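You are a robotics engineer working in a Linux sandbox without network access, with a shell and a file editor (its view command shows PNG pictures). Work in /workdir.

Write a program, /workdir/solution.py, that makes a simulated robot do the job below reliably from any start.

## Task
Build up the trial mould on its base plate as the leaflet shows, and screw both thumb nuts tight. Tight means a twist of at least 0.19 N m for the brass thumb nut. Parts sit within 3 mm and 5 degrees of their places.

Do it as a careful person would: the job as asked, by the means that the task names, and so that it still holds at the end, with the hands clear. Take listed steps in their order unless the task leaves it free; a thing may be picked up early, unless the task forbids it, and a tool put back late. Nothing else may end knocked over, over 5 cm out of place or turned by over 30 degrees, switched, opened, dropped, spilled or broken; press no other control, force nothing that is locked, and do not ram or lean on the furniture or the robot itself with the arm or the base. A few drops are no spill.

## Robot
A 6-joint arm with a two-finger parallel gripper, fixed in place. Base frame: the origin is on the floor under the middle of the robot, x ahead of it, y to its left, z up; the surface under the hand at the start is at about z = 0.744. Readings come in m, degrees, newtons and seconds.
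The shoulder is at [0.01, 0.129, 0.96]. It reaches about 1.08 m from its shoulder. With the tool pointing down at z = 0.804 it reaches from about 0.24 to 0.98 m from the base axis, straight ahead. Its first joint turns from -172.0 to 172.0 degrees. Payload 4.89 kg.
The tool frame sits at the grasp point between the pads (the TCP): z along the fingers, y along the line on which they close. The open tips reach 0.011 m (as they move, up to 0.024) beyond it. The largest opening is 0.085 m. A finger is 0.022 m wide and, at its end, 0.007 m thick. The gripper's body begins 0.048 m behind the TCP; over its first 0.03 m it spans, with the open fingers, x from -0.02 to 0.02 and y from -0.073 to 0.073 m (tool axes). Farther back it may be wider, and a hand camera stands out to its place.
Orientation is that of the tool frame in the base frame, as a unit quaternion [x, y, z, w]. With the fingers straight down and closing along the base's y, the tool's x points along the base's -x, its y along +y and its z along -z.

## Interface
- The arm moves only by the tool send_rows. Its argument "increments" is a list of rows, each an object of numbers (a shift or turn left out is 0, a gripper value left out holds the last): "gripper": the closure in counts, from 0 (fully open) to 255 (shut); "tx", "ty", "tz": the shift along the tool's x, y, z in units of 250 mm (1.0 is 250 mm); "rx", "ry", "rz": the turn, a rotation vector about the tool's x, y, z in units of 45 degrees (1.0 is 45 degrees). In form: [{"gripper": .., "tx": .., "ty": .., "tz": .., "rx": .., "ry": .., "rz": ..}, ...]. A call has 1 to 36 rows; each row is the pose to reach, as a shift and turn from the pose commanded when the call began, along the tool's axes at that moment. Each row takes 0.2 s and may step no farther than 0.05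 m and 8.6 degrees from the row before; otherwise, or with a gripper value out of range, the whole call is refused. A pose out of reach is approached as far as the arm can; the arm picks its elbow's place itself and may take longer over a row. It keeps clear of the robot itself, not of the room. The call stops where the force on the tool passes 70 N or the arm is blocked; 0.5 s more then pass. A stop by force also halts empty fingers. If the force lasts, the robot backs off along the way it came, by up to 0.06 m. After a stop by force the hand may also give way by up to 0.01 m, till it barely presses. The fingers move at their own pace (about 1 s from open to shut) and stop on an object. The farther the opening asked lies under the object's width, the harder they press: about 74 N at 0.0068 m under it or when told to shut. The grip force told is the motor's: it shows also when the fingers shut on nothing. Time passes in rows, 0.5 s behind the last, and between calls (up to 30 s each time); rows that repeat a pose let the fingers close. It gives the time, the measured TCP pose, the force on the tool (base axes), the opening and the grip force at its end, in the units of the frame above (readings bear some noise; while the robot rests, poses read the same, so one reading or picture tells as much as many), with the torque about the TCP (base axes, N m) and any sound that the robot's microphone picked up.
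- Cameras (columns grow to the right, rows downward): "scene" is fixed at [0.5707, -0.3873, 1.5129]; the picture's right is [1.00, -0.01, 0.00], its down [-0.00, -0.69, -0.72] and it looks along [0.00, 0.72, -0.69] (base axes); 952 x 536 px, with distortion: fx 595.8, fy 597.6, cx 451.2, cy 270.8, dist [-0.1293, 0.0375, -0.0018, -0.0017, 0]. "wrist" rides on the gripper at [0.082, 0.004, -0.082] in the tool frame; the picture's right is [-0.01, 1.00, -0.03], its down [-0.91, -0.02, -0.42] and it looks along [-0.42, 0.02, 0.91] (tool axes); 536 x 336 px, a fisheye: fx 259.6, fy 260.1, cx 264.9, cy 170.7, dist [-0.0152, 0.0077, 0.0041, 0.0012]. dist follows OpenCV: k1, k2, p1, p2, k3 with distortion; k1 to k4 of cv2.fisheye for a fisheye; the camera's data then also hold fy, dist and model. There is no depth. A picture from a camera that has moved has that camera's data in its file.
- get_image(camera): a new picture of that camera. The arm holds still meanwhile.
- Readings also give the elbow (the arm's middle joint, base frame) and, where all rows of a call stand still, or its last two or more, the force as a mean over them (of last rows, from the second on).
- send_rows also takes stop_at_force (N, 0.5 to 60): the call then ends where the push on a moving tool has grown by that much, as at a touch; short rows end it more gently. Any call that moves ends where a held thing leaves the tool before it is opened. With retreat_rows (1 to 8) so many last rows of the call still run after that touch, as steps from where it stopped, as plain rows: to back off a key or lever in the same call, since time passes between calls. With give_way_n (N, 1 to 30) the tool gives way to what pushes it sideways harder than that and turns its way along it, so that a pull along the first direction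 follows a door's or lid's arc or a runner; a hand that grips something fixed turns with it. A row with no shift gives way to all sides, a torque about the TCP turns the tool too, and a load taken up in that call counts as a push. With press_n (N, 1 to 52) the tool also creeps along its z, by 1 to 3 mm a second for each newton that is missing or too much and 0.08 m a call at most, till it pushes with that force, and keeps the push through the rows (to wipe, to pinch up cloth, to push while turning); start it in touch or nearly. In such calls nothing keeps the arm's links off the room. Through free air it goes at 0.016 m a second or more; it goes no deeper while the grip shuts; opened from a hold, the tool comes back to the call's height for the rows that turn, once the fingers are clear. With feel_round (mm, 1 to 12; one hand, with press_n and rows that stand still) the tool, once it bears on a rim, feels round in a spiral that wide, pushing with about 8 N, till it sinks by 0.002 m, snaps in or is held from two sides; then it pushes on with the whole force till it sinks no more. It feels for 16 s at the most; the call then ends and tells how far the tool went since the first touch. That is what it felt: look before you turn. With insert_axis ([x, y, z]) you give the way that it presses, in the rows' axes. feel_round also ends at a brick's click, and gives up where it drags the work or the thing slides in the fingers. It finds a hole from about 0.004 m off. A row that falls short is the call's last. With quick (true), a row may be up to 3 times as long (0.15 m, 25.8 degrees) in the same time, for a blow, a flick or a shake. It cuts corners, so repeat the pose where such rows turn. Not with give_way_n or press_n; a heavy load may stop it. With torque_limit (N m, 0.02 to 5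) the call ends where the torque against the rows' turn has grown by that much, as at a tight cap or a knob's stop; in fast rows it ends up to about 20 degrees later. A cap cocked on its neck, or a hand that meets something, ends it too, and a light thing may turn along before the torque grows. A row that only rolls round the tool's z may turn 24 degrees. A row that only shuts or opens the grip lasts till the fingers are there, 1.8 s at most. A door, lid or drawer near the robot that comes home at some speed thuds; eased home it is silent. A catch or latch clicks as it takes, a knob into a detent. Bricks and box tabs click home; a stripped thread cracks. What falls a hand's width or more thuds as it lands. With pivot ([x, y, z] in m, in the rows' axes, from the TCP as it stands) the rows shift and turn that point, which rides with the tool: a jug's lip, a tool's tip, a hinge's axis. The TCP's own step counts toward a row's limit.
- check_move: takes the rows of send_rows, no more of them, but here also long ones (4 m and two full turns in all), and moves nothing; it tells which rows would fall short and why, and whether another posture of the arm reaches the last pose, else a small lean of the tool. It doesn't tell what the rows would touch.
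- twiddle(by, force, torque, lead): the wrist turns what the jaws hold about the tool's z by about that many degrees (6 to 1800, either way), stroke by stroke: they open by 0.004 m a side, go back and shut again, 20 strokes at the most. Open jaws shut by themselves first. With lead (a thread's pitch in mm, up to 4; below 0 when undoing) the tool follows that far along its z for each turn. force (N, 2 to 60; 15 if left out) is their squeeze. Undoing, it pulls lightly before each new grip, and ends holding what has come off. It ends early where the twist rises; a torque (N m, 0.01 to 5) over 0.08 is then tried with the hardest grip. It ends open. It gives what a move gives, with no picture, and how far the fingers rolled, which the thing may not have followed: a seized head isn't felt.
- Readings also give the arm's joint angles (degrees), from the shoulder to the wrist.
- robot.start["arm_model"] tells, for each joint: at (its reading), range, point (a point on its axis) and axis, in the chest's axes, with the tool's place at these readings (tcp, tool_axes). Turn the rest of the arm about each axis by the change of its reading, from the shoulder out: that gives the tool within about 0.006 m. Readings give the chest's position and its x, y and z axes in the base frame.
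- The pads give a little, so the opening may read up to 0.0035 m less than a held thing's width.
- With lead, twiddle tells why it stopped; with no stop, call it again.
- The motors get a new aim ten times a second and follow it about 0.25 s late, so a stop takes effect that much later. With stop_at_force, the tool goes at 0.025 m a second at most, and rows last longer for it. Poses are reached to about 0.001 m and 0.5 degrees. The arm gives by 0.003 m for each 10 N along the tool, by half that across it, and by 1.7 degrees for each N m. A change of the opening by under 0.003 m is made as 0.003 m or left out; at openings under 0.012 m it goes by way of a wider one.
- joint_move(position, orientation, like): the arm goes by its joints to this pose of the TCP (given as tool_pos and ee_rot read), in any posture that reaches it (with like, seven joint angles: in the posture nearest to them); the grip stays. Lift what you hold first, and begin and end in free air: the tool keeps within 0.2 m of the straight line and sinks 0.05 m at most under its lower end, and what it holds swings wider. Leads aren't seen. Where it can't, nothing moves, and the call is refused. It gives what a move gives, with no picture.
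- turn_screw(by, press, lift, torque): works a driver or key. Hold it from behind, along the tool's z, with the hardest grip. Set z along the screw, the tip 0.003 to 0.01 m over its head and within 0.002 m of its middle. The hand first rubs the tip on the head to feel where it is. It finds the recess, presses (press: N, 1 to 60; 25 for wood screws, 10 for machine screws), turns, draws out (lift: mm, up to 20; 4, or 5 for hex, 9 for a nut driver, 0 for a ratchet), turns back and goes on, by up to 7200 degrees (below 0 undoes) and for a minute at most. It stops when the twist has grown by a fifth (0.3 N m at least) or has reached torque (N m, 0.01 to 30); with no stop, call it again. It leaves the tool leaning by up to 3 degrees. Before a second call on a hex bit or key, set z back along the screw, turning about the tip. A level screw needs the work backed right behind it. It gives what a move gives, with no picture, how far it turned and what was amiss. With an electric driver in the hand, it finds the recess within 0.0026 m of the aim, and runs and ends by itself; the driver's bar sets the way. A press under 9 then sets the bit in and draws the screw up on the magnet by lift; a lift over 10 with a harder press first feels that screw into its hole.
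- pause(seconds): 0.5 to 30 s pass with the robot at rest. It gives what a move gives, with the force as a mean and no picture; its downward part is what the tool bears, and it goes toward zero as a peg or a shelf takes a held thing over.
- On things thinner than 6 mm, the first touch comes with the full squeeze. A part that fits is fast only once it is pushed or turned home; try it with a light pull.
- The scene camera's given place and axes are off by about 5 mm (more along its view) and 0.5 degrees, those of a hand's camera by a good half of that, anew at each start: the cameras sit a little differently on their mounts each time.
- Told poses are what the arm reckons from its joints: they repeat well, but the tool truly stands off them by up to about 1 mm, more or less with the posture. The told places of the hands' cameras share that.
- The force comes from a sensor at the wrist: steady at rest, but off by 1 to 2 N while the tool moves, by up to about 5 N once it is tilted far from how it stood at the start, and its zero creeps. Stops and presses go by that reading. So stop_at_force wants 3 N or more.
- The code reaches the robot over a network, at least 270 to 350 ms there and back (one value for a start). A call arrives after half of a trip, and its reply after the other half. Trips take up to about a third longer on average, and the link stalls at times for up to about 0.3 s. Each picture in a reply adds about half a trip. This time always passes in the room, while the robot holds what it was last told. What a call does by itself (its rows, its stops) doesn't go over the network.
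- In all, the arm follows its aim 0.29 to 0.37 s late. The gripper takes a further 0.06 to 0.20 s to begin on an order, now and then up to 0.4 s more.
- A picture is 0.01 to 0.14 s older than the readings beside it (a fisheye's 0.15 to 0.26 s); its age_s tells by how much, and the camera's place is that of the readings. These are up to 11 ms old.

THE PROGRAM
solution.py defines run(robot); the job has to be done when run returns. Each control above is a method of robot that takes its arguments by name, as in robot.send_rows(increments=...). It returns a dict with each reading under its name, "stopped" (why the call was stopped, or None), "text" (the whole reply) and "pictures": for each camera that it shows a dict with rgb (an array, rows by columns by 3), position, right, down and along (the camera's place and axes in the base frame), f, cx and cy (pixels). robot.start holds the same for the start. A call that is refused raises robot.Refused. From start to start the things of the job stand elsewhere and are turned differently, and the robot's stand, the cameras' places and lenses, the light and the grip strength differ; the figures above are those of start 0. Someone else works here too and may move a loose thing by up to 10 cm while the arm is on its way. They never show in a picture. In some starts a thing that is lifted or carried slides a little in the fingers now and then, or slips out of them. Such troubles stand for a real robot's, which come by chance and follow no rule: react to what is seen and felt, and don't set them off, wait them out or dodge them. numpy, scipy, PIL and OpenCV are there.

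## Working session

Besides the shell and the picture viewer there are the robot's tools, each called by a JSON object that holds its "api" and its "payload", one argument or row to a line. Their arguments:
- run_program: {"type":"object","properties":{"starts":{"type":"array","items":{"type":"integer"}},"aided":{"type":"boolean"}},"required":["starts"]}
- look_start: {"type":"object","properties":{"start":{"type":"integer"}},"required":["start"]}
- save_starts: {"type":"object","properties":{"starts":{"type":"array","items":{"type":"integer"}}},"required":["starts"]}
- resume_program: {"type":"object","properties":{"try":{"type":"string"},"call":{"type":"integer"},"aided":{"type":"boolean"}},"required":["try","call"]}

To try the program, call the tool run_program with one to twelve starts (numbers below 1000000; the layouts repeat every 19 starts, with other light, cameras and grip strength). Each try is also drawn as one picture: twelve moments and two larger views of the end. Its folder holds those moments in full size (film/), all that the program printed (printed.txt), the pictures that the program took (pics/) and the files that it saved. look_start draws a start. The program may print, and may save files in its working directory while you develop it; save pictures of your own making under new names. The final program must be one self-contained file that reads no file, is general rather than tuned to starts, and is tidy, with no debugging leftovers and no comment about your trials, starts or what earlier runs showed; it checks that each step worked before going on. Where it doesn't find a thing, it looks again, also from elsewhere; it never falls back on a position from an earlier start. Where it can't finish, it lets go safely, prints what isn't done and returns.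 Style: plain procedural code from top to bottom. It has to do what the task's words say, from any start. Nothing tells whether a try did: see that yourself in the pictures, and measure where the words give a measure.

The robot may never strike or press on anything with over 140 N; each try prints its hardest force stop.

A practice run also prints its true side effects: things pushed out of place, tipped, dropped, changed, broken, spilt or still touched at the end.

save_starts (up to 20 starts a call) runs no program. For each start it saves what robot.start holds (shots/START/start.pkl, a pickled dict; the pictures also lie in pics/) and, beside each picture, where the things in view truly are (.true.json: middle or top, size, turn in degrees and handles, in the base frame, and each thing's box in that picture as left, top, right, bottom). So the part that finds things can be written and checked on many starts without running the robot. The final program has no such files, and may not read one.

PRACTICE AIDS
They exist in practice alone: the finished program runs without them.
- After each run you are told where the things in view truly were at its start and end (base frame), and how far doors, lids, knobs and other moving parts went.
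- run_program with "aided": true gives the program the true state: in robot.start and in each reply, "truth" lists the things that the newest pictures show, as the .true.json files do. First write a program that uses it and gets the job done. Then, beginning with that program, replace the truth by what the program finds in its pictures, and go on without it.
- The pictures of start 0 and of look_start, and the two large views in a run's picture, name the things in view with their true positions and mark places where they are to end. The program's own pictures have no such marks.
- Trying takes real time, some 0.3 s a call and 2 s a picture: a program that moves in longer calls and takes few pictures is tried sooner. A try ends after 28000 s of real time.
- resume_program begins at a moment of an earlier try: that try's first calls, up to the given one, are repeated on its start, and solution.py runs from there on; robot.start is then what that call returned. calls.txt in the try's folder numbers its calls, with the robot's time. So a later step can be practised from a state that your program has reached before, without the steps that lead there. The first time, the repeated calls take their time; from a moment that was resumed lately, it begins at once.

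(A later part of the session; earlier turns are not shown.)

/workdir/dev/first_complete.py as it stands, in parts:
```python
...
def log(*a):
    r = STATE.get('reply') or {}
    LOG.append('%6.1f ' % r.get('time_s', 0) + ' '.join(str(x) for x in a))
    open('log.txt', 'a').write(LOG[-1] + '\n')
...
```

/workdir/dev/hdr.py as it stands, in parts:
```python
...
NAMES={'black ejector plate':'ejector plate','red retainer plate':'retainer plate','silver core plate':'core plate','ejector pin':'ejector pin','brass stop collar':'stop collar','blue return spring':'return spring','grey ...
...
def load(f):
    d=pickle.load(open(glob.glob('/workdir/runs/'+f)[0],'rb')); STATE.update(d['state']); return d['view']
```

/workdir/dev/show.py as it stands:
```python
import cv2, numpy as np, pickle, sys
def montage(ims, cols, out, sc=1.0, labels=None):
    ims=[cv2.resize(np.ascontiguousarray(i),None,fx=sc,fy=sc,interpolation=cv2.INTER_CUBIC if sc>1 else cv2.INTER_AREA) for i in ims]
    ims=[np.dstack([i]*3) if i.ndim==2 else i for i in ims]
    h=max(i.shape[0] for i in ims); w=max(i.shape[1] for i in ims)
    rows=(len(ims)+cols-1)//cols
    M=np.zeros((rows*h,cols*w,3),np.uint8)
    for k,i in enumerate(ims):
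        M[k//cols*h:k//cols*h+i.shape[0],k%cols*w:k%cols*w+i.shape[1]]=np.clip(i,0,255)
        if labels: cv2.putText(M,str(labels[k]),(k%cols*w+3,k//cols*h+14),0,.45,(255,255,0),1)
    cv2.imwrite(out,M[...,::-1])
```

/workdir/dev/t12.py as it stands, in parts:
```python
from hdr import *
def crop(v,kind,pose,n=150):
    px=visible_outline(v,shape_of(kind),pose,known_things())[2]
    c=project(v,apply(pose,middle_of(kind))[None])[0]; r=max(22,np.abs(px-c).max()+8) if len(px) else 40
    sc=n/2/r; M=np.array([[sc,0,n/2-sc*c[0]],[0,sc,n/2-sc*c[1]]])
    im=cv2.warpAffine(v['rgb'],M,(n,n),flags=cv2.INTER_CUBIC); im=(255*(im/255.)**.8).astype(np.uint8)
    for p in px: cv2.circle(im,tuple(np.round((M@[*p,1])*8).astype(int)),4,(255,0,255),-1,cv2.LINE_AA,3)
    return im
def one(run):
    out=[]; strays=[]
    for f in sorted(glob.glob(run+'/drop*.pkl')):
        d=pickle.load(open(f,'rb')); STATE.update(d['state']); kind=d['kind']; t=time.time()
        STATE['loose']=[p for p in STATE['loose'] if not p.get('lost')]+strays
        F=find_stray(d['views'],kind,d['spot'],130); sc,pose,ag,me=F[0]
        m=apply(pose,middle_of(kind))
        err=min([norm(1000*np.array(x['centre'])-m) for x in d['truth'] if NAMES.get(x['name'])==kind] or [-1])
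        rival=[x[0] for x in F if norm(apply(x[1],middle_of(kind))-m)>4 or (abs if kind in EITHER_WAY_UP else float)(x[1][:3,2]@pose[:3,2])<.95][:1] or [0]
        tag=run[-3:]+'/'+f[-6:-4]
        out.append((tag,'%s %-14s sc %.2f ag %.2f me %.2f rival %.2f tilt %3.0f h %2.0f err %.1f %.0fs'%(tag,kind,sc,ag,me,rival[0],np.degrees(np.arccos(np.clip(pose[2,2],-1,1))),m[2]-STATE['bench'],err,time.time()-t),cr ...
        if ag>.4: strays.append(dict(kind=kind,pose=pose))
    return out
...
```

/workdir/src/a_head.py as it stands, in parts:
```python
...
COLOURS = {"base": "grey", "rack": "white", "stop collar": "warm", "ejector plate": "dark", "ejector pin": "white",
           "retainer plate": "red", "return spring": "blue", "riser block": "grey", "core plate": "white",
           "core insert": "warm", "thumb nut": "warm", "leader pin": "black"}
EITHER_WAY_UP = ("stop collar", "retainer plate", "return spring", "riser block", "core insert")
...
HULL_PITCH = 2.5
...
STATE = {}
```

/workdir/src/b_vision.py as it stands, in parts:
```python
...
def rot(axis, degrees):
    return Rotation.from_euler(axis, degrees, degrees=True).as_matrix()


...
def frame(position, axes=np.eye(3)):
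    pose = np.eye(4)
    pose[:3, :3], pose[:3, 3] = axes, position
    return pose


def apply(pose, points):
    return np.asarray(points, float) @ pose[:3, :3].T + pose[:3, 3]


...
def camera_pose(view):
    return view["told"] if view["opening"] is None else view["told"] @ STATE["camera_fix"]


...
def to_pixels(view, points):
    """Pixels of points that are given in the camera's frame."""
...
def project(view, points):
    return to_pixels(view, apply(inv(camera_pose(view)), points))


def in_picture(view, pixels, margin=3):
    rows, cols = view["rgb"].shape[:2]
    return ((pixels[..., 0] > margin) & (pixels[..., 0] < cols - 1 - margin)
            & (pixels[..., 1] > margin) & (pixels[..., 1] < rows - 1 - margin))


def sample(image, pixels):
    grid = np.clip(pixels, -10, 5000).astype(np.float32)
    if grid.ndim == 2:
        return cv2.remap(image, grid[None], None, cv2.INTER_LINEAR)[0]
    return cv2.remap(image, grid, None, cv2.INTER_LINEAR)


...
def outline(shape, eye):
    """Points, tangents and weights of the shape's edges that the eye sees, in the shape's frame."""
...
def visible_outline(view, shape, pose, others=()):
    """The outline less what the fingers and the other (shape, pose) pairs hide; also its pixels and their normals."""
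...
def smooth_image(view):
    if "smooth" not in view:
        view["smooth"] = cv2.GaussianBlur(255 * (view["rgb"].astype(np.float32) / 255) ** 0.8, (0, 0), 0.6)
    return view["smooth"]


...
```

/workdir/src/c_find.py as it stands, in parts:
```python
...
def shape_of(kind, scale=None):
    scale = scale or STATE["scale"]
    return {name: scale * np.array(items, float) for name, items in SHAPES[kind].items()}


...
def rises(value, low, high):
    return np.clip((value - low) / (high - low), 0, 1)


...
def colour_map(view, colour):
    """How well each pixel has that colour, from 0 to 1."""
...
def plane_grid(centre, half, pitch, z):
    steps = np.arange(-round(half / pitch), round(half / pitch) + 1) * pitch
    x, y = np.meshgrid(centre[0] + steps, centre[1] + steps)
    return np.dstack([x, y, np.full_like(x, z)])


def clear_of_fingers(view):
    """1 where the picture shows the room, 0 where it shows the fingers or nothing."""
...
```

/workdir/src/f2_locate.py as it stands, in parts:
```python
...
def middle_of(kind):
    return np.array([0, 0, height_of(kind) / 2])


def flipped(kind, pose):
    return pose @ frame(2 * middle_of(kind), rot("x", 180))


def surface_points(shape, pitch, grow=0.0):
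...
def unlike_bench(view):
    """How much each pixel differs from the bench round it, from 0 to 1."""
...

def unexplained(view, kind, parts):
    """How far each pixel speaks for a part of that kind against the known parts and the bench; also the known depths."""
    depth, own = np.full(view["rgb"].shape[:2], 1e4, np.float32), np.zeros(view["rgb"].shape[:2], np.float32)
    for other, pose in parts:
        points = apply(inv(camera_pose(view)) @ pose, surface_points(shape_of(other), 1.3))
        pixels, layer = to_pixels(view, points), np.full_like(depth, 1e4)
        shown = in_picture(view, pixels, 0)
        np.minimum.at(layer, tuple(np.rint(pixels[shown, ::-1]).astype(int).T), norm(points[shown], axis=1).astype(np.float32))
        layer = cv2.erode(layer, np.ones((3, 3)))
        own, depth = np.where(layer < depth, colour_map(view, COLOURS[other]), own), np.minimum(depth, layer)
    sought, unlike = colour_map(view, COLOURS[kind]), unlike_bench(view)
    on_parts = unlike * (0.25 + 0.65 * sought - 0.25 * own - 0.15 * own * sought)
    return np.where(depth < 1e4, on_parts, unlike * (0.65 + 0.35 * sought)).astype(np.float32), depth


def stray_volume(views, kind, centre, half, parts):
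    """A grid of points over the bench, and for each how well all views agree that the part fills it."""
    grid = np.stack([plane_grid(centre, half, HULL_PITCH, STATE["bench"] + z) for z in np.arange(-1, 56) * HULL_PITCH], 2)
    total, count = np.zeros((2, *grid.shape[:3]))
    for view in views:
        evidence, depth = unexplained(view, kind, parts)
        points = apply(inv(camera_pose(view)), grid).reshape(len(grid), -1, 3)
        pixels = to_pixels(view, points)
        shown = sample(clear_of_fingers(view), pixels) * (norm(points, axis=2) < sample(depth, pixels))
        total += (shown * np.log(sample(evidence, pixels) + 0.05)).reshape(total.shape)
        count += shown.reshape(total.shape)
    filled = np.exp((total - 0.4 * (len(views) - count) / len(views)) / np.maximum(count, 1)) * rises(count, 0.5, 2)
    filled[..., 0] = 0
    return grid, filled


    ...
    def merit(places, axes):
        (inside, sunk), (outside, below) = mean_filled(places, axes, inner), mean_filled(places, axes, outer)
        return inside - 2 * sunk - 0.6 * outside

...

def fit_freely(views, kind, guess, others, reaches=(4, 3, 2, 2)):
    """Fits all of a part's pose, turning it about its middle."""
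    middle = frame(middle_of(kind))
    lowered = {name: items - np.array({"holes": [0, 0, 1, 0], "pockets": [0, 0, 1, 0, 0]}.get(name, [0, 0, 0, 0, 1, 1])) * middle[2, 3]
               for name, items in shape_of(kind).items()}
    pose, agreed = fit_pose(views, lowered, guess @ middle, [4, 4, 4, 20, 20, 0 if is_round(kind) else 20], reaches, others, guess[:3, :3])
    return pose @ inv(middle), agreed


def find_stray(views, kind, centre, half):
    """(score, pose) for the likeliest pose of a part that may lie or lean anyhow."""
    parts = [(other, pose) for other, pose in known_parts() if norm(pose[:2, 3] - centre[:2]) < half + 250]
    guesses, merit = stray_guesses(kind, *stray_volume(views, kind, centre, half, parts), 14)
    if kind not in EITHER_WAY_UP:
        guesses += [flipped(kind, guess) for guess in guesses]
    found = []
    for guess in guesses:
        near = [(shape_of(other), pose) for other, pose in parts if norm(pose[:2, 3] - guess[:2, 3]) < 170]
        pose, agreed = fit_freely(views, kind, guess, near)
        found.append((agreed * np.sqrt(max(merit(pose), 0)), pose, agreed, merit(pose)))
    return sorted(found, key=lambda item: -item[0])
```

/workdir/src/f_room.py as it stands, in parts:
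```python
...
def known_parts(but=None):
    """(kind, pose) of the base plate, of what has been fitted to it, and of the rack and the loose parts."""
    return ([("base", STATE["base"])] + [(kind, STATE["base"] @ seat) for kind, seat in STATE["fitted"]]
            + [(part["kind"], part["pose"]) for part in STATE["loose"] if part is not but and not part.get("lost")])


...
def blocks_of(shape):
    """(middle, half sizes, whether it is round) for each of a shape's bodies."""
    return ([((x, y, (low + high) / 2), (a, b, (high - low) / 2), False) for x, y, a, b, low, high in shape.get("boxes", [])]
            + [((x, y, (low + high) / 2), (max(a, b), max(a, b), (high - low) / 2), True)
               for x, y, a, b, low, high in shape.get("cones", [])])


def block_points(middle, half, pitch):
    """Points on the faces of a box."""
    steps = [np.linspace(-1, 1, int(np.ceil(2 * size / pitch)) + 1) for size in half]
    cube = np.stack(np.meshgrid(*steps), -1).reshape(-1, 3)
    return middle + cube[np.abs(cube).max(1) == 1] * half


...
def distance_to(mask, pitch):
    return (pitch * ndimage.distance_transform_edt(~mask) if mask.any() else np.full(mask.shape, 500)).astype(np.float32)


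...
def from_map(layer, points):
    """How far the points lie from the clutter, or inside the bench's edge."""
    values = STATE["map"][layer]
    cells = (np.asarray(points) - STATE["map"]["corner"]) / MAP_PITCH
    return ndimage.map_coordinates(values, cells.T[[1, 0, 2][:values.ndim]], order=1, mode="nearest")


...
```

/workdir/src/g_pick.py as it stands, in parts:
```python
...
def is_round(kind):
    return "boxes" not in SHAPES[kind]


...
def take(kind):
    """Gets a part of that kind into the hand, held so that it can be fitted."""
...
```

```bash
cd /workdir/dev && sed -i "s/x\['middle'\]/x['centre']/" t12.py && time OMP_NUM_THREADS=1 timeout 560 python3 t12.py
```

```text
103/00 ejector pin    sc 0.32 ag 0.46 me 0.49 rival 0.29 tilt 154 h 98 err 182.1 2s
103/02 thumb nut      sc 0.67 ag 0.77 me 0.76 rival 0.43 tilt  43 h  9 err -1.0 2s
103/04 riser block    sc 0.10 ag 0.14 me 0.53 rival 0.10 tilt  40 h 136 err 210.9 2s
103/07 ejector pin    sc 0.43 ag 0.53 me 0.65 rival 0.41 tilt  94 h  2 err 3.1 2s
103/09 leader pin     sc 0.28 ag 0.41 me 0.45 rival 0.27 tilt  93 h  4 err 357.8 2s
103/10 thumb nut      sc 0.49 ag 0.59 me 0.71 rival 0.48 tilt 142 h 14 err -1.0 2s
103/13 ejector pin    sc 0.33 ag 0.41 me 0.62 rival 0.31 tilt  92 h  5 err 178.4 2s
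104/00 ejector pin    sc 0.32 ag 0.43 me 0.55 rival 0.32 tilt  24 h 48 err 180.0 2s
104/01 leader pin     sc 0.23 ag 0.39 me 0.37 rival 0.23 tilt  37 h 111 err 157.5 2s
104/02 thumb nut      sc 0.54 ag 0.64 me 0.70 rival 0.48 tilt  92 h 12 err -1.0 2s
104/07 ejector pin    sc 0.37 ag 0.55 me 0.45 rival 0.34 tilt  93 h 23 err 1.3 2s
104/09 leader pin     sc 0.57 ag 0.68 me 0.69 rival 0.47 tilt  93 h  7 err 51.3 2s
104/12 ejector plate  sc 0.80 ag 0.85 me 0.89 rival 0.73 tilt 179 h  5 err 1.7 2s
106/00 ejector pin    sc 0.41 ag 0.45 me 0.83 rival 0.34 tilt  93 h  3 err 2.1 2s
106/01 leader pin     sc 0.60 ag 0.69 me 0.75 rival 0.41 tilt   1 h 25 err 236.7 2s
106/02 thumb nut      sc 0.70 ag 0.84 me 0.69 rival 0.42 tilt   2 h  8 err -1.0 2s
106/09 leader pin     sc 0.41 ag 0.56 me 0.54 rival 0.37 tilt  92 h  6 err 1.1 3s
106/10 thumb nut      sc 0.51 ag 0.65 me 0.61 rival 0.50 tilt  13 h 23 err -1.0 3s
106/11 return spring  sc 0.26 ag 0.49 me 0.29 rival 0.24 tilt 120 h 10 err 370.1 2s
106/12 ejector plate  sc 0.55 ag 0.75 me 0.55 rival 0.54 tilt 180 h 27 err 0.4 3s
106/13 ejector pin    sc 0.40 ag 0.44 me 0.83 rival 0.36 tilt  93 h  4 err 1.8 2s
106/15 core plate     sc 0.16 ag 0.26 me 0.38 rival 0.15 tilt 173 h 11 err 7.7 3s
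108/00 ejector pin    sc 0.31 ag 0.49 me 0.40 rival 0.23 tilt 108 h 10 err 1.7 2s
108/02 thumb nut      sc 0.65 ag 0.77 me 0.70 rival 0.60 tilt 180 h  7 err -1.0 2s
108/04 riser block    sc 0.20 ag 0.30 me 0.44 rival 0.19 tilt  78 h 103 err 85.1 2s
108/10 thumb nut      sc 0.65 ag 0.79 me 0.68 rival 0.61 tilt 178 h  7 err -1.0 3s
108/12 ejector plate  sc 0.78 ag 0.84 me 0.85 rival 0.77 tilt   0 h  5 err 0.8 2s
108/13 ejector pin    sc 0.23 ag 0.33 me 0.50 rival 0.23 tilt 166 h 159 err 174.1 3s
111/00 ejector pin    sc 0.40 ag 0.47 me 0.71 rival 0.35 tilt  93 h  3 err 1.8 2s
111/02 thumb nut      sc 0.64 ag 0.77 me 0.68 rival 0.38 tilt  43 h 26 err -1.0 2s
111/04 riser block    sc 0.18 ag 0.24 me 0.57 rival 0.16 tilt  93 h 29 err 18.9 2s
111/06 stop collar    sc 0.81 ag 0.88 me 0.85 rival 0.49 tilt 179 h  4 err -1.0 2s
111/07 ejector pin    sc 0.45 ag 0.57 me 0.63 rival 0.43 tilt  89 h  6 err -1.0 2s
111/08 retainer plate sc 0.86 ag 0.94 me 0.84 rival 0.33 tilt   0 h  4 err -1.0 2s
111/09 leader pin     sc 0.67 ag 0.74 me 0.82 rival 0.53 tilt   0 h 23 err -1.0 2s
111/12 ejector plate  sc 0.64 ag 0.82 me 0.62 rival 0.63 tilt  21 h 20 err -1.0 3s
111/13 ejector pin    sc 0.46 ag 0.57 me 0.64 rival 0.43 tilt  93 h  3 err -1.0 2s
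111/14 riser block    sc 0.53 ag 0.62 me 0.71 rival 0.44 tilt  91 h 12 err -1.0 2s
111/15 core plate     sc 0.72 ag 0.87 me 0.69 rival 0.59 tilt   0 h  9 err -1.0 2s
71 39
real	1m27.146s
user	2m23.126s
sys	0m5.327s
```

View /workdir/v/a.png

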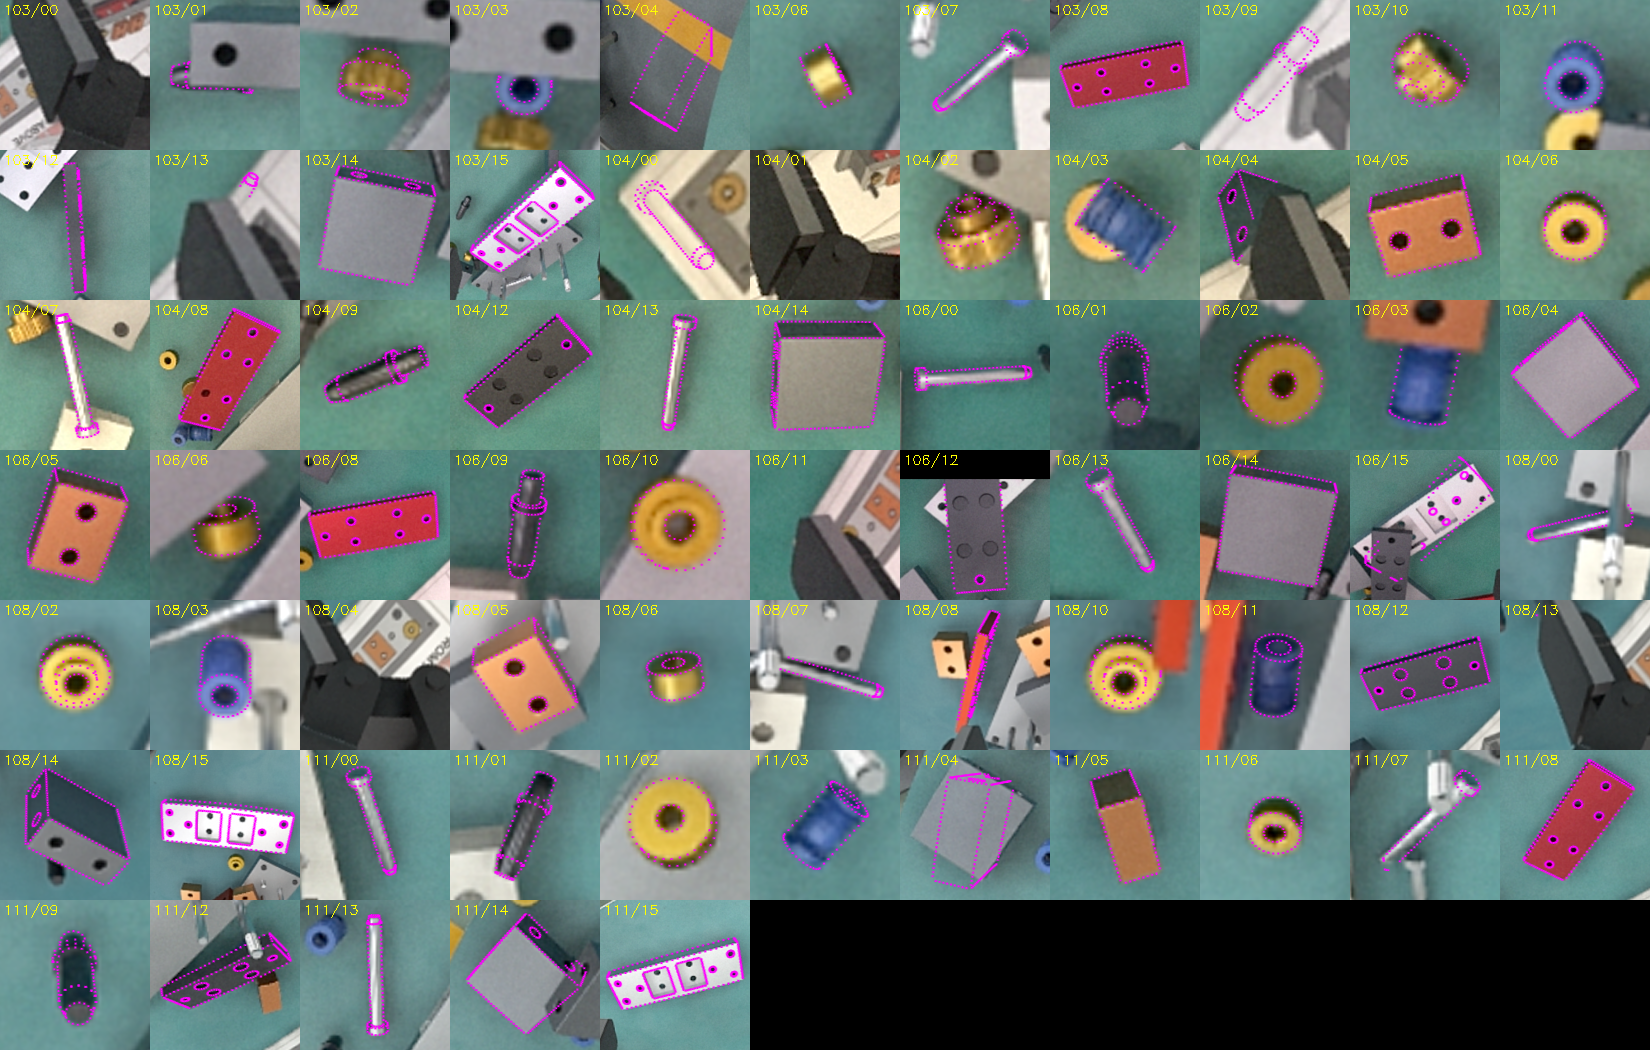

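```bash
cd /workdir && python3 - <<'E'
import re
p='src/f2_locate.py'; s=open(p).read()
s=s.replace('''    filled[..., 0] = 0
    return grid, filled''','''    points = grid.reshape(-1, 3)
    free = (from_map("clutter", points) > 8) & (from_map("edge", points) > 12) & (points[:, 2] >= STATE["bench"])
    return grid, filled * free.reshape(filled.shape)''')
s=s.replace('''        found.append((agreed * np.sqrt(max(merit(pose), 0)), pose, agreed, merit(pose)))''','''        weight = sum(visible_outline(view, shape_of(kind), pose, near)[1].sum() for view in views)
        found.append(((agreed - 0.25) * weight ** 0.8 * max(merit(pose), 0), pose, agreed, merit(pose)))''')
open(p,'w').write(s)
p='dev/t12.py'; s=open(p).read()
s=s.replace("kind=d['kind']; t=time.time()","kind=d['kind']; t=time.time(); load_map(run)")
s=s.replace("err>2.5 or err<0 or","err>2.5 or")
open(p,'w').write(s)
open('dev/hdr.py','a').write('''def load_map(run):
    STATE['map']=pickle.load(open(run+'/map.pkl','rb')); STATE['map']['clutter']=STATE['map']['clutter'].astype(np.float32)
''')
E
ls runs/021_start103; cd dev;  time OMP_NUM_THREADS=1 timeout 560 python3 t12.py
```

```text
calls.txt
drop00.pkl
drop01.pkl
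drop02.pkl
drop03.pkl
drop04.pkl
drop06.pkl
drop07.pkl
drop08.pkl
drop09.pkl
drop10.pkl
drop11.pkl
drop12.pkl
drop13.pkl
drop14.pkl
drop15.pkl
film
film.png
log.txt
map.pkl
pics
printed.txt
solution.py
state_0.pkl
103/00 ejector pin    sc 8.49 ag 0.46 me 0.49 rival 8.49 tilt 154 h 98 err 182.1 2s
103/04 riser block    sc -4.44 ag 0.15 me 0.48 rival -5.25 tilt 172 h 158 err 222.4 2s
103/07 ejector pin    sc 22.58 ag 0.53 me 0.72 rival 11.32 tilt  93 h  2 err 2.9 3s
103/09 leader pin     sc 9.41 ag 0.44 me 0.48 rival 6.72 tilt  26 h 40 err 120.3 3s
103/10 thumb nut      sc 26.48 ag 0.60 me 0.75 rival 25.11 tilt 107 h 13 err -1.0 3s
103/13 ejector pin    sc 10.29 ag 0.43 me 0.57 rival 10.20 tilt  11 h 79 err 185.9 2s
104/00 ejector pin    sc 14.57 ag 0.44 me 0.61 rival 11.14 tilt  21 h 65 err 176.5 3s
104/01 leader pin     sc 5.57 ag 0.42 me 0.35 rival 4.28 tilt 149 h 105 err 157.0 3s
104/07 ejector pin    sc 16.02 ag 0.54 me 0.47 rival 15.66 tilt  94 h 23 err 1.5 3s
104/09 leader pin     sc 41.42 ag 0.69 me 0.73 rival 28.23 tilt  93 h  6 err 51.3 2s
104/13 ejector pin    sc 27.78 ag 0.55 me 0.76 rival 25.34 tilt  94 h  4 err 1.5 2s
106/00 ejector pin    sc 19.49 ag 0.45 me 0.83 rival 14.32 tilt  93 h  3 err 2.1 2s
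106/01 leader pin     sc 38.16 ag 0.69 me 0.75 rival 19.60 tilt   1 h 25 err 236.7 2s
106/11 return spring  sc 5.21 ag 0.39 me 0.41 rival 4.03 tilt 137 h 49 err 344.0 2s
106/12 ejector plate  sc 0.85 ag 0.26 me 0.52 rival 0.43 tilt 163 h 35 err 22.5 2s
106/13 ejector pin    sc 17.74 ag 0.43 me 0.84 rival 15.97 tilt  93 h  4 err 1.6 2s
108/00 ejector pin    sc 10.55 ag 0.49 me 0.40 rival 5.02 tilt 108 h 10 err 1.7 3s
108/04 riser block    sc 1.88 ag 0.29 me 0.44 rival 1.76 tilt  49 h 107 err 88.6 2s
108/13 ejector pin    sc 1.68 ag 0.31 me 0.45 rival 1.31 tilt 158 h 149 err 160.9 3s
108/14 riser block    sc 10.17 ag 0.41 me 0.54 rival 10.06 tilt 108 h 67 err 151.0 2s
111/00 ejector pin    sc 18.14 ag 0.47 me 0.71 rival 13.69 tilt  93 h  3 err 1.8 2s
111/04 riser block    sc -2.70 ag 0.22 me 0.56 rival -3.12 tilt  81 h 37 err 26.8 2s
111/07 ejector pin    sc 19.33 ag 0.57 me 0.64 rival 19.16 tilt  89 h  6 err -1.0 2s
71 23
real	1m32.744s
user	2m34.680s
sys	0m5.205s
```

```bash
cd /workdir/dev && cat > t13.py <<'E'
from hdr import *
ims=[];labs=[]
for tag in sys.argv[1:]:
    r,n=tag.split('/'); run='/workdir/runs/021_start'+r
    d=pickle.load(open(run+'/drop%s.pkl'%n,'rb')); STATE.update(d['state']); load_map(run); kind=d['kind']
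    STATE['loose']=[p for p in STATE['loose'] if not p.get('lost')]
    T=[x for x in d['truth'] if NAMES.get(x['name'])==kind and all(norm(1000*np.array(x['centre'][:2])-p['pose'][:2,3])>8 for p in STATE['loose'])]
    print(tag,kind,[(np.round(1000*np.array(x['centre'])-d['spot']),x['tilt']) for x in T])
    parts=known_parts(); g,f=stray_volume(d['views'],kind,d['spot'],130,parts)
    v=d['views'][1]; im=sample(v['rgb'],project(v,plane_grid(d['spot'],130,1.25,STATE['bench'])))
    for x in T: cv2.circle(im,tuple(np.round((1000*np.array(x['centre'][:2])-d['spot'][:2]+130)/1.25).astype(int)),12,(255,0,255),1)
    m=cv2.resize((255*np.clip(f.max(2),0,1)).astype(np.uint8),im.shape[:2]); h=cv2.resize(np.uint8(np.clip(((f>.5)*np.arange(f.shape[2])).max(2)*4.5,0,255)),im.shape[:2])
    ims.append(np.hstack([im,np.dstack([m,m-np.minimum(h,m),m-np.minimum(h,m)])])); labs.append(tag)
montage(ims,4,'/workdir/v/a.png',1,labs)
E
OMP_NUM_THREADS=1 python3 t13.py 103/00 103/04 103/09 103/13 104/00 104/01 106/01 106/11 106/12 108/04 108/13 111/04
```

```text
103/00 ejector pin [(array([20., -5., 20.]), 92)]
103/04 riser block [(array([ 8., -6., 26.]), 90)]
103/09 leader pin [(array([-230., -147.,    7.]), 94)]
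103/13 ejector pin [(array([ 60., -57.,   5.]), 92), (array([-55.,  12.,  20.]), 92), (array([ -10., -143.,    5.]), 92)]
104/00 ejector pin [(array([-46.,   6.,  23.]), 96)]
104/01 leader pin []
106/01 leader pin []
106/11 return spring [(array([-160.,  -91.,    8.]), 90), (array([  76., -248.,    8.]), 90)]
106/12 ejector plate [(array([-138.,  -23.,   27.]), 0)]
108/04 riser block [(array([ 7., 19., 26.]), 90)]
108/13 ejector pin [(array([ 85., -53.,   4.]), 92), (array([ -1., -29.,  29.]), 62), (array([ 51., -94.,  12.]), 106)]
111/04 riser block [(array([-149.,  -28.,   11.]), 90)]
```

View /workdir/v/a.png

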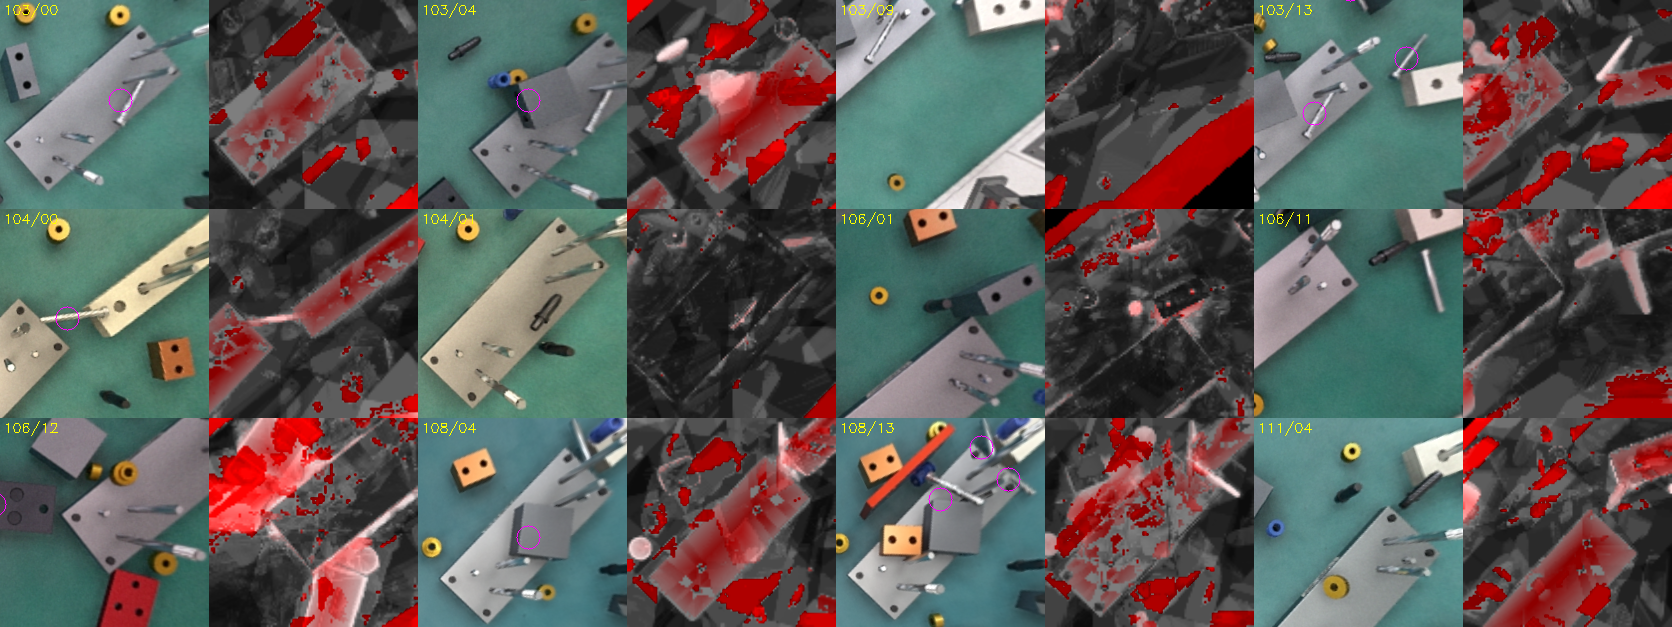

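```bash
cd /workdir && python3 - <<'E'
p='src/f2_locate.py'; s=open(p).read()
a=s.index('def unexplained'); b=s.index('def fit_freely')
s=s[:a]+'''def expected_look(view, parts):
    """For each pixel the distance to the known part that it shows, and how much it differs from that part or the bench."""
    depth, faces = np.full(view["rgb"].shape[:2], 1e4, np.float32), np.zeros(view["rgb"].shape[:2], int)
    for number, (kind, pose) in enumerate(parts):
        points = surface_points(shape_of(kind), 1.3)
        on_top = np.isclose(points[:, 2], sum(size[2] for size in blocks_of(shape_of(kind))[0][:2]))
        points = apply(inv(camera_pose(view)) @ pose, points)
        pixels = to_pixels(view, points)
        for face in (0, 1):
            shown, layer = in_picture(view, pixels, 0) & (on_top == face), np.full_like(depth, 1e4)
            np.minimum.at(layer, tuple(np.rint(pixels[shown, ::-1]).astype(int).T), np.float32(norm(points[shown], axis=1)))
            layer = cv2.erode(layer, np.ones((3, 3)))
            faces, depth = np.where(layer < depth, 1 + 2 * number + face, faces), np.minimum(depth, layer)
    odd, logs = unlike_bench(view).copy(), np.log(smooth_image(view) + 12)
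    for face in np.unique(faces[faces > 0]):
        shades = logs[faces == face]
        odd[faces == face] *= 0.15 + 0.75 * rises(np.abs(shades - np.median(shades, axis=0)).max(1), 0.06, 0.2)
    return depth, odd


def odd_edges(view, things):
    """For eight directions, how near each pixel lies to an edge that doesn't belong to the known things."""
    image = smooth_image(view)
    dx, dy = (cv2.Sobel(image, cv2.CV_32F, *order) for order in ((1, 0), (0, 1)))
    facing = cv2.blur((dx * dx - dy * dy).sum(2), (3, 3)) + 2j * cv2.blur((dx * dy).sum(2), (3, 3))
    edges = (cv2.Canny(image.astype(np.uint8), 14, 28, L2gradient=True) > 0) & (clear_of_fingers(view) > 0)
    _, _, pixels, normals = (np.concatenate(column) for column in zip(*(visible_outline(view, *thing, things) for thing in things)))
    layers = []
    for way in np.exp(2j * np.pi * np.arange(8) / 8):
        known = np.zeros(edges.shape, np.uint8)
        alike = np.abs(np.angle((normals @ [1, 1j]) ** 2 / way)) < 0.7
        strokes = pixels[alike, None] + normals[alike, None, ::-1] * [[3, -3], [-3, 3]]
        cv2.polylines(known, np.rint(strokes).astype(np.int32), False, 1, 2)
        near = 1 / (1 + (distance_to(edges & (known == 0) & (np.abs(np.angle(facing / way)) < 0.7), 1) / 1.8) ** 2)
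        layers.append(np.maximum(near, 0.3 * known))
    return np.array(layers)


def stray_volume(views, looks, kind, grid):
    """For each point of the grid, how well all views agree that a part of that kind fills it."""
    points, total, count = grid.reshape(len(grid), -1, 3), 0.0, 0.0
    for view, (depth, odd) in zip(views, looks):
        pixels = project(view, points)
        shown = sample(clear_of_fingers(view), pixels) * (norm(points - camera_pose(view)[:3, 3], axis=2) < sample(depth, pixels))
        evidence = sample(odd * (0.65 + 0.35 * colour_map(view, COLOURS[kind])), pixels)
        total, count = total + shown * np.log(evidence + 0.05) - 0.3 * (1 - shown), count + 0.3 + 0.7 * shown
    points = grid.reshape(-1, 3)
    free = (from_map("clutter", points) > 8) & (from_map("edge", points) > 12) & (points[:, 2] >= STATE["bench"])
    return (np.exp(total / count).ravel() * free).reshape(grid.shape[:-1])


def volume_merit(views, kind, centre, half, parts, rng):
    """Likely places for the part's middle, and a function that tells how well poses fill the volume and rest on something."""
    grid = np.stack([plane_grid(centre, half, HULL_PITCH, STATE["bench"] + z) for z in np.arange(-1, 56) * HULL_PITCH], 2)
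    filled = stray_volume(views, [expected_look(view, parts) for view in views], kind, grid)

    def cells_of(points):
        cells = np.rint((points - grid[0, 0, 0]) / HULL_PITCH).astype(int)
        return np.ravel_multi_index((cells[..., 1], cells[..., 0], cells[..., 2]), filled.shape, mode="clip")

    solid = grid[..., 2] < STATE["bench"]
    for other, pose in parts:
        solid.put(cells_of(apply(pose, surface_points(shape_of(other), 2, -1))), True)
    support = distance_to(solid, HULL_PITCH)
    inner, outer = (rng.choice(surface_points(shape_of(kind), 1.5, grow), 70) - middle_of(kind) for grow in (-1.5, 4))

    def merit(places, axes):
        inside, outside = (cells_of(places[:, None] + points @ axes.transpose(0, 2, 1)) for points in (inner, outer))
        return (filled.take(inside).mean(1) - 0.6 * filled.take(outside).mean(1) - 2 * solid.take(inside).mean(1)
                - 0.4 * rises(support.take(outside).min(1), 3, 20))

    chances = filled.ravel() ** 5 * (support.ravel() < norm(outer, axis=1).max()) + 1e-12
    return grid.reshape(-1, 3)[rng.choice(filled.size, 80000, p=chances / chances.sum())], merit


def edge_merit(views, kind, things, rng):
    """A function that tells how well the part's outlines at poses lie on edges that nothing known explains."""
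    middle, layers = middle_of(kind), [odd_edges(view, things) for view in views]
    if is_round(kind):
        sides = np.array([rot("y", elevation)[:, 0] for elevation in (-75, -45, -15, 15, 45, 75)])
    else:
        sides = block_points(0, np.ones(3), 2) / np.sqrt(3)
    outlines = [outline(shape_of(kind), middle + 300 * side) for side in sides]
    strokes = np.array([rng.choice(np.stack([points, points + tangents], 1) - middle, 36, p=weights / weights.sum()).reshape(-1, 3)
                        for points, tangents, weights in outlines])

    def merit(places, axes):
        total = 0.0
        for view, edges in zip(views, layers):
            back = inv(camera_pose(view))
            middles, turned = apply(back, places), back[:3, :3] @ axes
            if is_round(kind):
                across = np.cross(middles, turned[..., 2])
                across /= norm(across, axis=1)[:, None]
                turned = np.dstack([np.cross(across, turned[..., 2]), across, turned[..., 2]])
            side = (-middles[:, None] @ turned @ sides.T)[:, 0].argmax(1)
            pixels = to_pixels(view, np.float32(middles[:, None] + strokes[side] @ turned.transpose(0, 2, 1)))
            step, cells = np.float32(pixels[:, 1::2] - pixels[:, ::2]), np.rint(pixels[:, ::2]).astype(int)
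            way = np.rint(np.arctan2(step[..., 0], -step[..., 1]) * 8 / np.pi).astype(int) % 8
            total = total + edges.take(np.ravel_multi_index((way, cells[..., 1], cells[..., 0]), edges.shape, mode="clip")).mean(1)
        return total / len(views)

    return merit


def stray_guesses(kind, places, by_volume, by_edges, rng):
    """The likeliest poses of the part that differ from each other, by a random search."""
    count, size = len(places) // 2, norm(surface_points(shape_of(kind), 99) - middle_of(kind), axis=1).max()
    square = Rotation.from_euler("ZYX", np.column_stack([rng.uniform(0, 360, count), 90 * rng.integers(0, 4, (count, 2))]), True)
    axes = np.concatenate([square.as_matrix(), Rotation.from_quat(rng.normal(size=(count, 4))).as_matrix()])
    best = np.argsort(-by_volume(places, axes))[:12000]
    places, axes = places[best], axes[best]
    scores = by_volume(places, axes) + by_edges(places, axes)
    for kept, stride in ((1500, 6), (800, 4), (500, 3), (300, 2), (200, 1.2)):
        best = np.argsort(-scores)[:kept]
        places, axes, scores = places[best], axes[best], scores[best]
        for _ in range(20):
            moved = places + rng.normal(0, stride / 2, (kept, 3))
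            turned = Rotation.from_rotvec(rng.normal(0, stride / size / 1.5, (kept, 3))).as_matrix() @ axes
            tried = by_volume(moved, turned) + by_edges(moved, turned)
            better = tried > scores
            places[better], axes[better], scores[better] = moved[better], turned[better], tried[better]
    guesses, columns = [], slice(2, 3) if is_round(kind) else slice(0, 3)
    for i in np.argsort(-scores):
        if not any(norm(places[i] - places[j]) < 4 and np.abs((axes[i] * axes[j]).sum(0)[columns]).min()
                   > np.cos(min(5 / size, 0.4)) for j in guesses):
            guesses.append(i)
    return [frame(places[i], axes[i]) @ frame(-middle_of(kind)) for i in guesses[:12]]


'''+s[b:]
a=s.index('def find_stray')
s=s[:a]+'''def find_stray(views, kind, centre, half):
    """(score, pose) for the likeliest pose of a part that may lie or lean anyhow."""
    parts = [(other, pose) for other, pose in known_parts() if other == "base" or norm(pose[:2, 3] - centre[:2]) < half + 250]
    things, rng = [(shape_of(other), pose) for other, pose in parts], np.random.default_rng(0)
    (places, by_volume), by_edges = volume_merit(views, kind, centre, half, parts, rng), edge_merit(views, kind, things, rng)
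    guesses = stray_guesses(kind, places, by_volume, by_edges, rng)
    if kind not in EITHER_WAY_UP:
        guesses += [flipped(kind, guess) for guess in guesses]
    found = []
    for guess in guesses:
        near = [thing for thing in things if norm(thing[1][:2, 3] - guess[:2, 3]) < 170]
        pose, agreed = fit_freely(views, kind, guess, near)
        weight = sum(visible_outline(view, shape_of(kind), pose, near)[1].sum() for view in views)
        merits = [merit(apply(pose, middle_of(kind))[None], pose[None, :3, :3])[0] for merit in (by_volume, by_edges)]
        found.append(((agreed - 0.25) * weight ** 0.8 * max(sum(merits), 0), pose, agreed, merits))
    return sorted(found, key=lambda item: -item[0])


'''
open(p,'w').write(s)
p='dev/t12.py'; s=open(p).read()
s=s.replace("me %.2f","me %.2f %.2f").replace("sc,ag,me,rival","sc,ag,*me,rival").replace("d['spot'],130","d['spot'],170")
s=s.replace("or ag<.5","or ag<.42")
open(p,'w').write(s)
E
cd dev;  time OMP_NUM_THREADS=1 timeout 570 python3 t12.py
```

```text
103/00 ejector pin    sc 35.08 ag 0.62 me 0.34 0.55 rival 33.76 tilt  91 h 20 err 2.1 4s
103/07 ejector pin    sc 35.72 ag 0.53 me 0.64 0.51 rival 30.33 tilt  94 h  2 err 2.9 3s
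103/09 leader pin     sc 22.91 ag 0.53 me 0.46 0.45 rival 22.56 tilt  87 h  7 err 110.4 4s
103/10 thumb nut      sc 47.14 ag 0.61 me 0.73 0.61 rival 47.13 tilt 108 h 13 err -1.0 4s
103/11 return spring  sc 13.68 ag 0.43 me 0.38 0.48 rival 12.65 tilt 119 h  7 err 53.2 4s
103/13 ejector pin    sc 22.36 ag 0.56 me 0.53 0.37 rival 21.15 tilt  93 h  7 err 3.5 4s
104/01 leader pin     sc 54.74 ag 0.68 me 0.49 0.55 rival 33.33 tilt  95 h 23 err 43.3 4s
104/09 leader pin     sc 69.06 ag 0.69 me 0.69 0.53 rival 45.42 tilt  93 h  7 err 51.3 4s
106/00 ejector pin    sc 32.78 ag 0.46 me 0.83 0.52 rival 32.57 tilt  93 h  3 err 2.2 3s
106/01 leader pin     sc 73.39 ag 0.69 me 0.75 0.68 rival 32.15 tilt   1 h 25 err 236.7 3s
108/13 ejector pin    sc 23.15 ag 0.49 me 0.34 0.47 rival 21.62 tilt  59 h 32 err 3.4 4s
111/00 ejector pin    sc 35.26 ag 0.49 me 0.67 0.54 rival 32.44 tilt  86 h  6 err 2.7 3s
111/07 ejector pin    sc 38.11 ag 0.59 me 0.55 0.51 rival 35.48 tilt  89 h  6 err -1.0 4s
71 13
real	2m35.170s
user	4m3.392s
sys	0m19.205s
```

View /workdir/v/a.png

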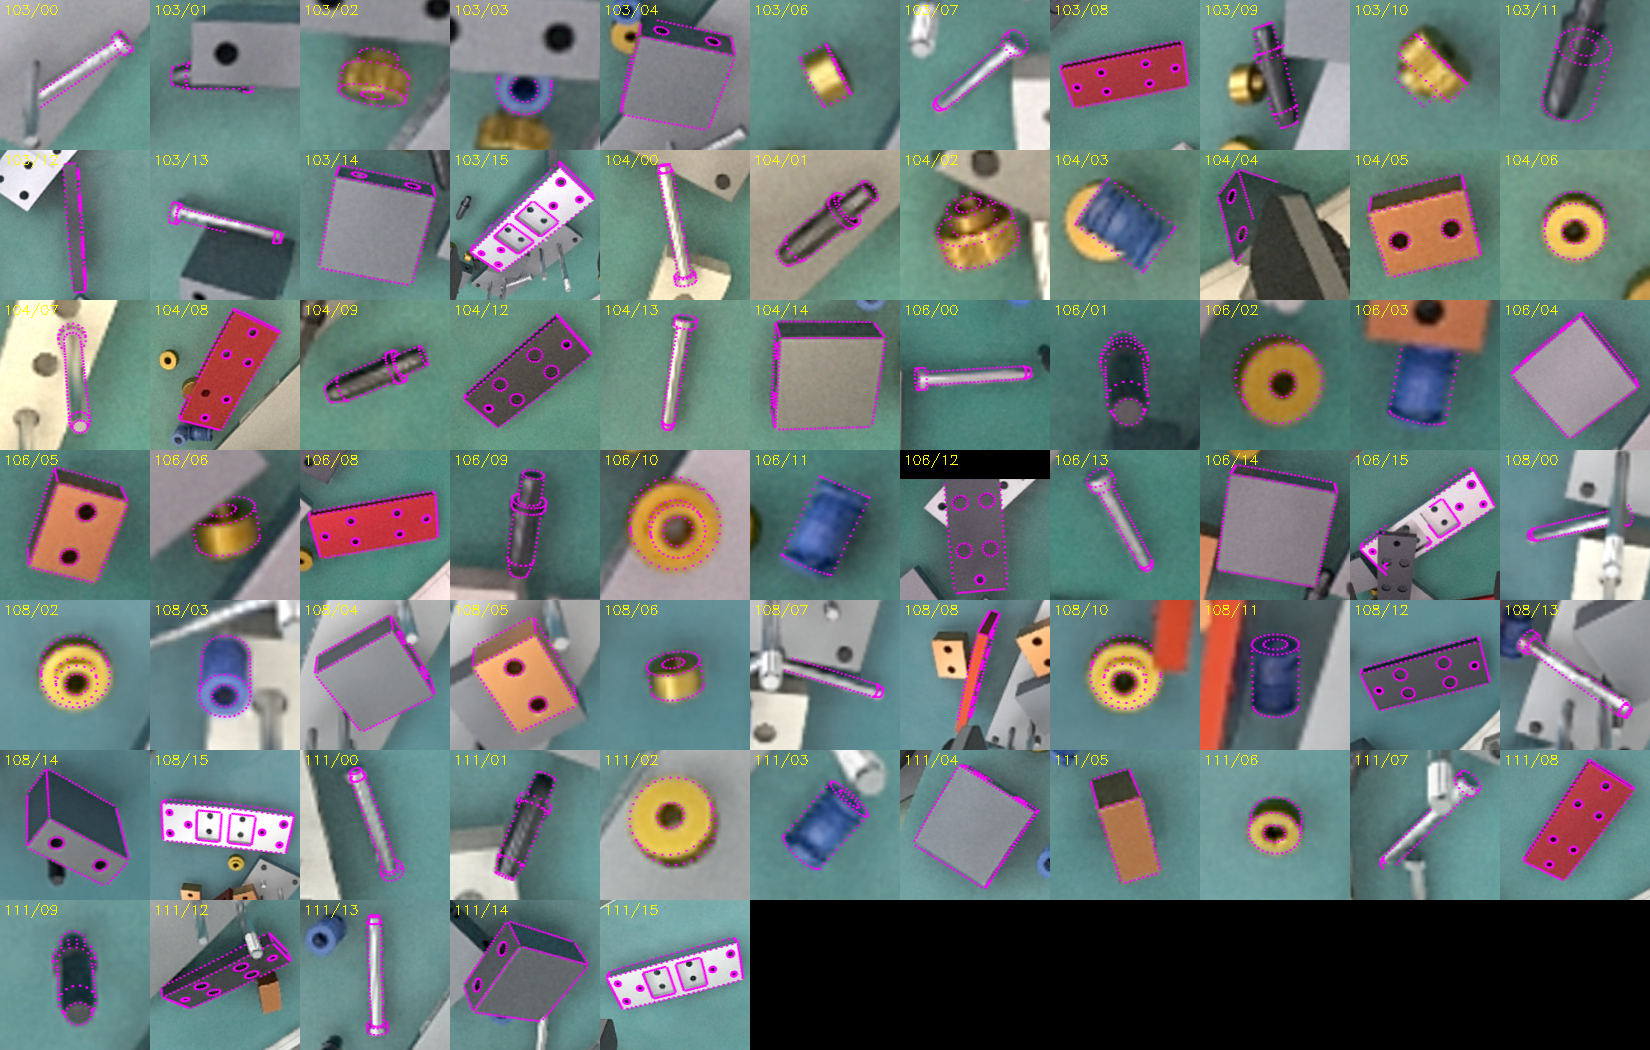

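```bash
cd /workdir; grep -E "nut|ejector" /tmp/t12.txt | sort -k2,3
```

```text
103/00 ejector pin    sc 35.08 ag 0.62 me 0.34 0.55 rival 33.76 tilt  91 h 20 err 2.1 4s
103/07 ejector pin    sc 35.72 ag 0.53 me 0.64 0.51 rival 30.33 tilt  94 h  2 err 2.9 3s
103/13 ejector pin    sc 22.36 ag 0.56 me 0.53 0.37 rival 21.15 tilt  93 h  7 err 3.5 4s
104/00 ejector pin    sc 41.76 ag 0.56 me 0.57 0.57 rival 31.49 tilt  95 h 23 err 1.5 4s
104/07 ejector pin    sc 76.51 ag 0.75 me 0.46 0.71 rival 39.43 tilt   0 h 57 err 1.0 4s
104/13 ejector pin    sc 52.83 ag 0.56 me 0.79 0.61 rival 41.46 tilt  94 h  4 err 1.6 4s
106/00 ejector pin    sc 32.78 ag 0.46 me 0.83 0.52 rival 32.57 tilt  93 h  3 err 2.2 3s
106/13 ejector pin    sc 30.37 ag 0.45 me 0.77 0.58 rival 27.23 tilt  96 h  6 err 1.6 4s
108/00 ejector pin    sc 28.32 ag 0.49 me 0.53 0.55 rival 19.99 tilt 108 h 10 err 1.8 4s
108/07 ejector pin    sc 33.27 ag 0.52 me 0.64 0.55 rival 21.81 tilt  91 h  3 err 1.8 4s
108/13 ejector pin    sc 23.15 ag 0.49 me 0.34 0.47 rival 21.62 tilt  59 h 32 err 3.4 4s
111/00 ejector pin    sc 35.26 ag 0.49 me 0.67 0.54 rival 32.44 tilt  86 h  6 err 2.7 3s
111/07 ejector pin    sc 38.11 ag 0.59 me 0.55 0.51 rival 35.48 tilt  89 h  6 err -1.0 4s
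111/13 ejector pin    sc 50.56 ag 0.58 me 0.73 0.61 rival 34.16 tilt  93 h  3 err -1.0 4s
103/12 ejector plate  sc 93.61 ag 0.64 me 0.61 0.78 rival 63.57 tilt  89 h 22 err 1.6 4s
104/12 ejector plate  sc 200.85 ag 0.80 me 0.83 0.89 rival 137.39 tilt   1 h  5 err 1.6 4s
106/12 ejector plate  sc 132.30 ag 0.76 me 0.36 0.80 rival 76.72 tilt   0 h 27 err 0.5 5s
108/12 ejector plate  sc 234.64 ag 0.84 me 0.85 0.93 rival 147.17 tilt   0 h  5 err 0.8 4s
111/12 ejector plate  sc 174.15 ag 0.82 me 0.51 0.86 rival 104.90 tilt  21 h 20 err -1.0 5s
103/02 thumb nut      sc 76.07 ag 0.76 me 0.75 0.82 rival 43.50 tilt  43 h  9 err -1.0 3s
103/10 thumb nut      sc 47.14 ag 0.61 me 0.73 0.61 rival 47.13 tilt 108 h 13 err -1.0 4s
104/02 thumb nut      sc 46.80 ag 0.63 me 0.67 0.60 rival 33.16 tilt  93 h 12 err -1.0 4s
106/02 thumb nut      sc 87.21 ag 0.84 me 0.69 0.92 rival 18.41 tilt   2 h  8 err -1.0 3s
106/10 thumb nut      sc 65.91 ag 0.68 me 0.53 0.73 rival 49.47 tilt 177 h 25 err -1.0 3s
108/02 thumb nut      sc 81.89 ag 0.78 me 0.69 0.83 rival 64.69 tilt 180 h  7 err -1.0 3s
108/10 thumb nut      sc 81.89 ag 0.79 me 0.67 0.84 rival 63.77 tilt 178 h  7 err -1.0 4s
111/02 thumb nut      sc 67.06 ag 0.78 me 0.56 0.78 rival 24.76 tilt  49 h 27 err -1.0 3s
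```

```bash
cd /workdir/dev && cat > t13.py <<'E'
from hdr import *
from t12 import crop
ims=[];labs=[]
for tag in sys.argv[1:]:
    r,n=tag.split('/'); run='/workdir/runs/021_start'+r
    d=pickle.load(open(run+'/drop%s.pkl'%n,'rb')); STATE.update(d['state']); load_map(run); kind=d['kind']
    STATE['loose']=[p for p in STATE['loose'] if not p.get('lost')]
    F=find_stray(d['views'],kind,d['spot'],170); pose=F[0][1]
    for v in d['views']:
        ims.append(crop(v,kind,pose,200)); labs.append(tag)
        ims.append(crop(v,kind,pose,200,False)); labs.append('')
montage(ims,8,'/workdir/v/a.png',1,labs)
E
sed -i 's/def crop(v,kind,pose,n=150):/def crop(v,kind,pose,n=150,draw=True):/; s/    for p in px: cv2.circle(im,tuple(np.round((M/    for p in px if draw else []: cv2.circle(im,tuple(np.round((M/' t12.py
OMP_NUM_THREADS=1 python3 t13.py 106/00 111/00 103/00 103/10 && echo ok
```

```text
ok
```

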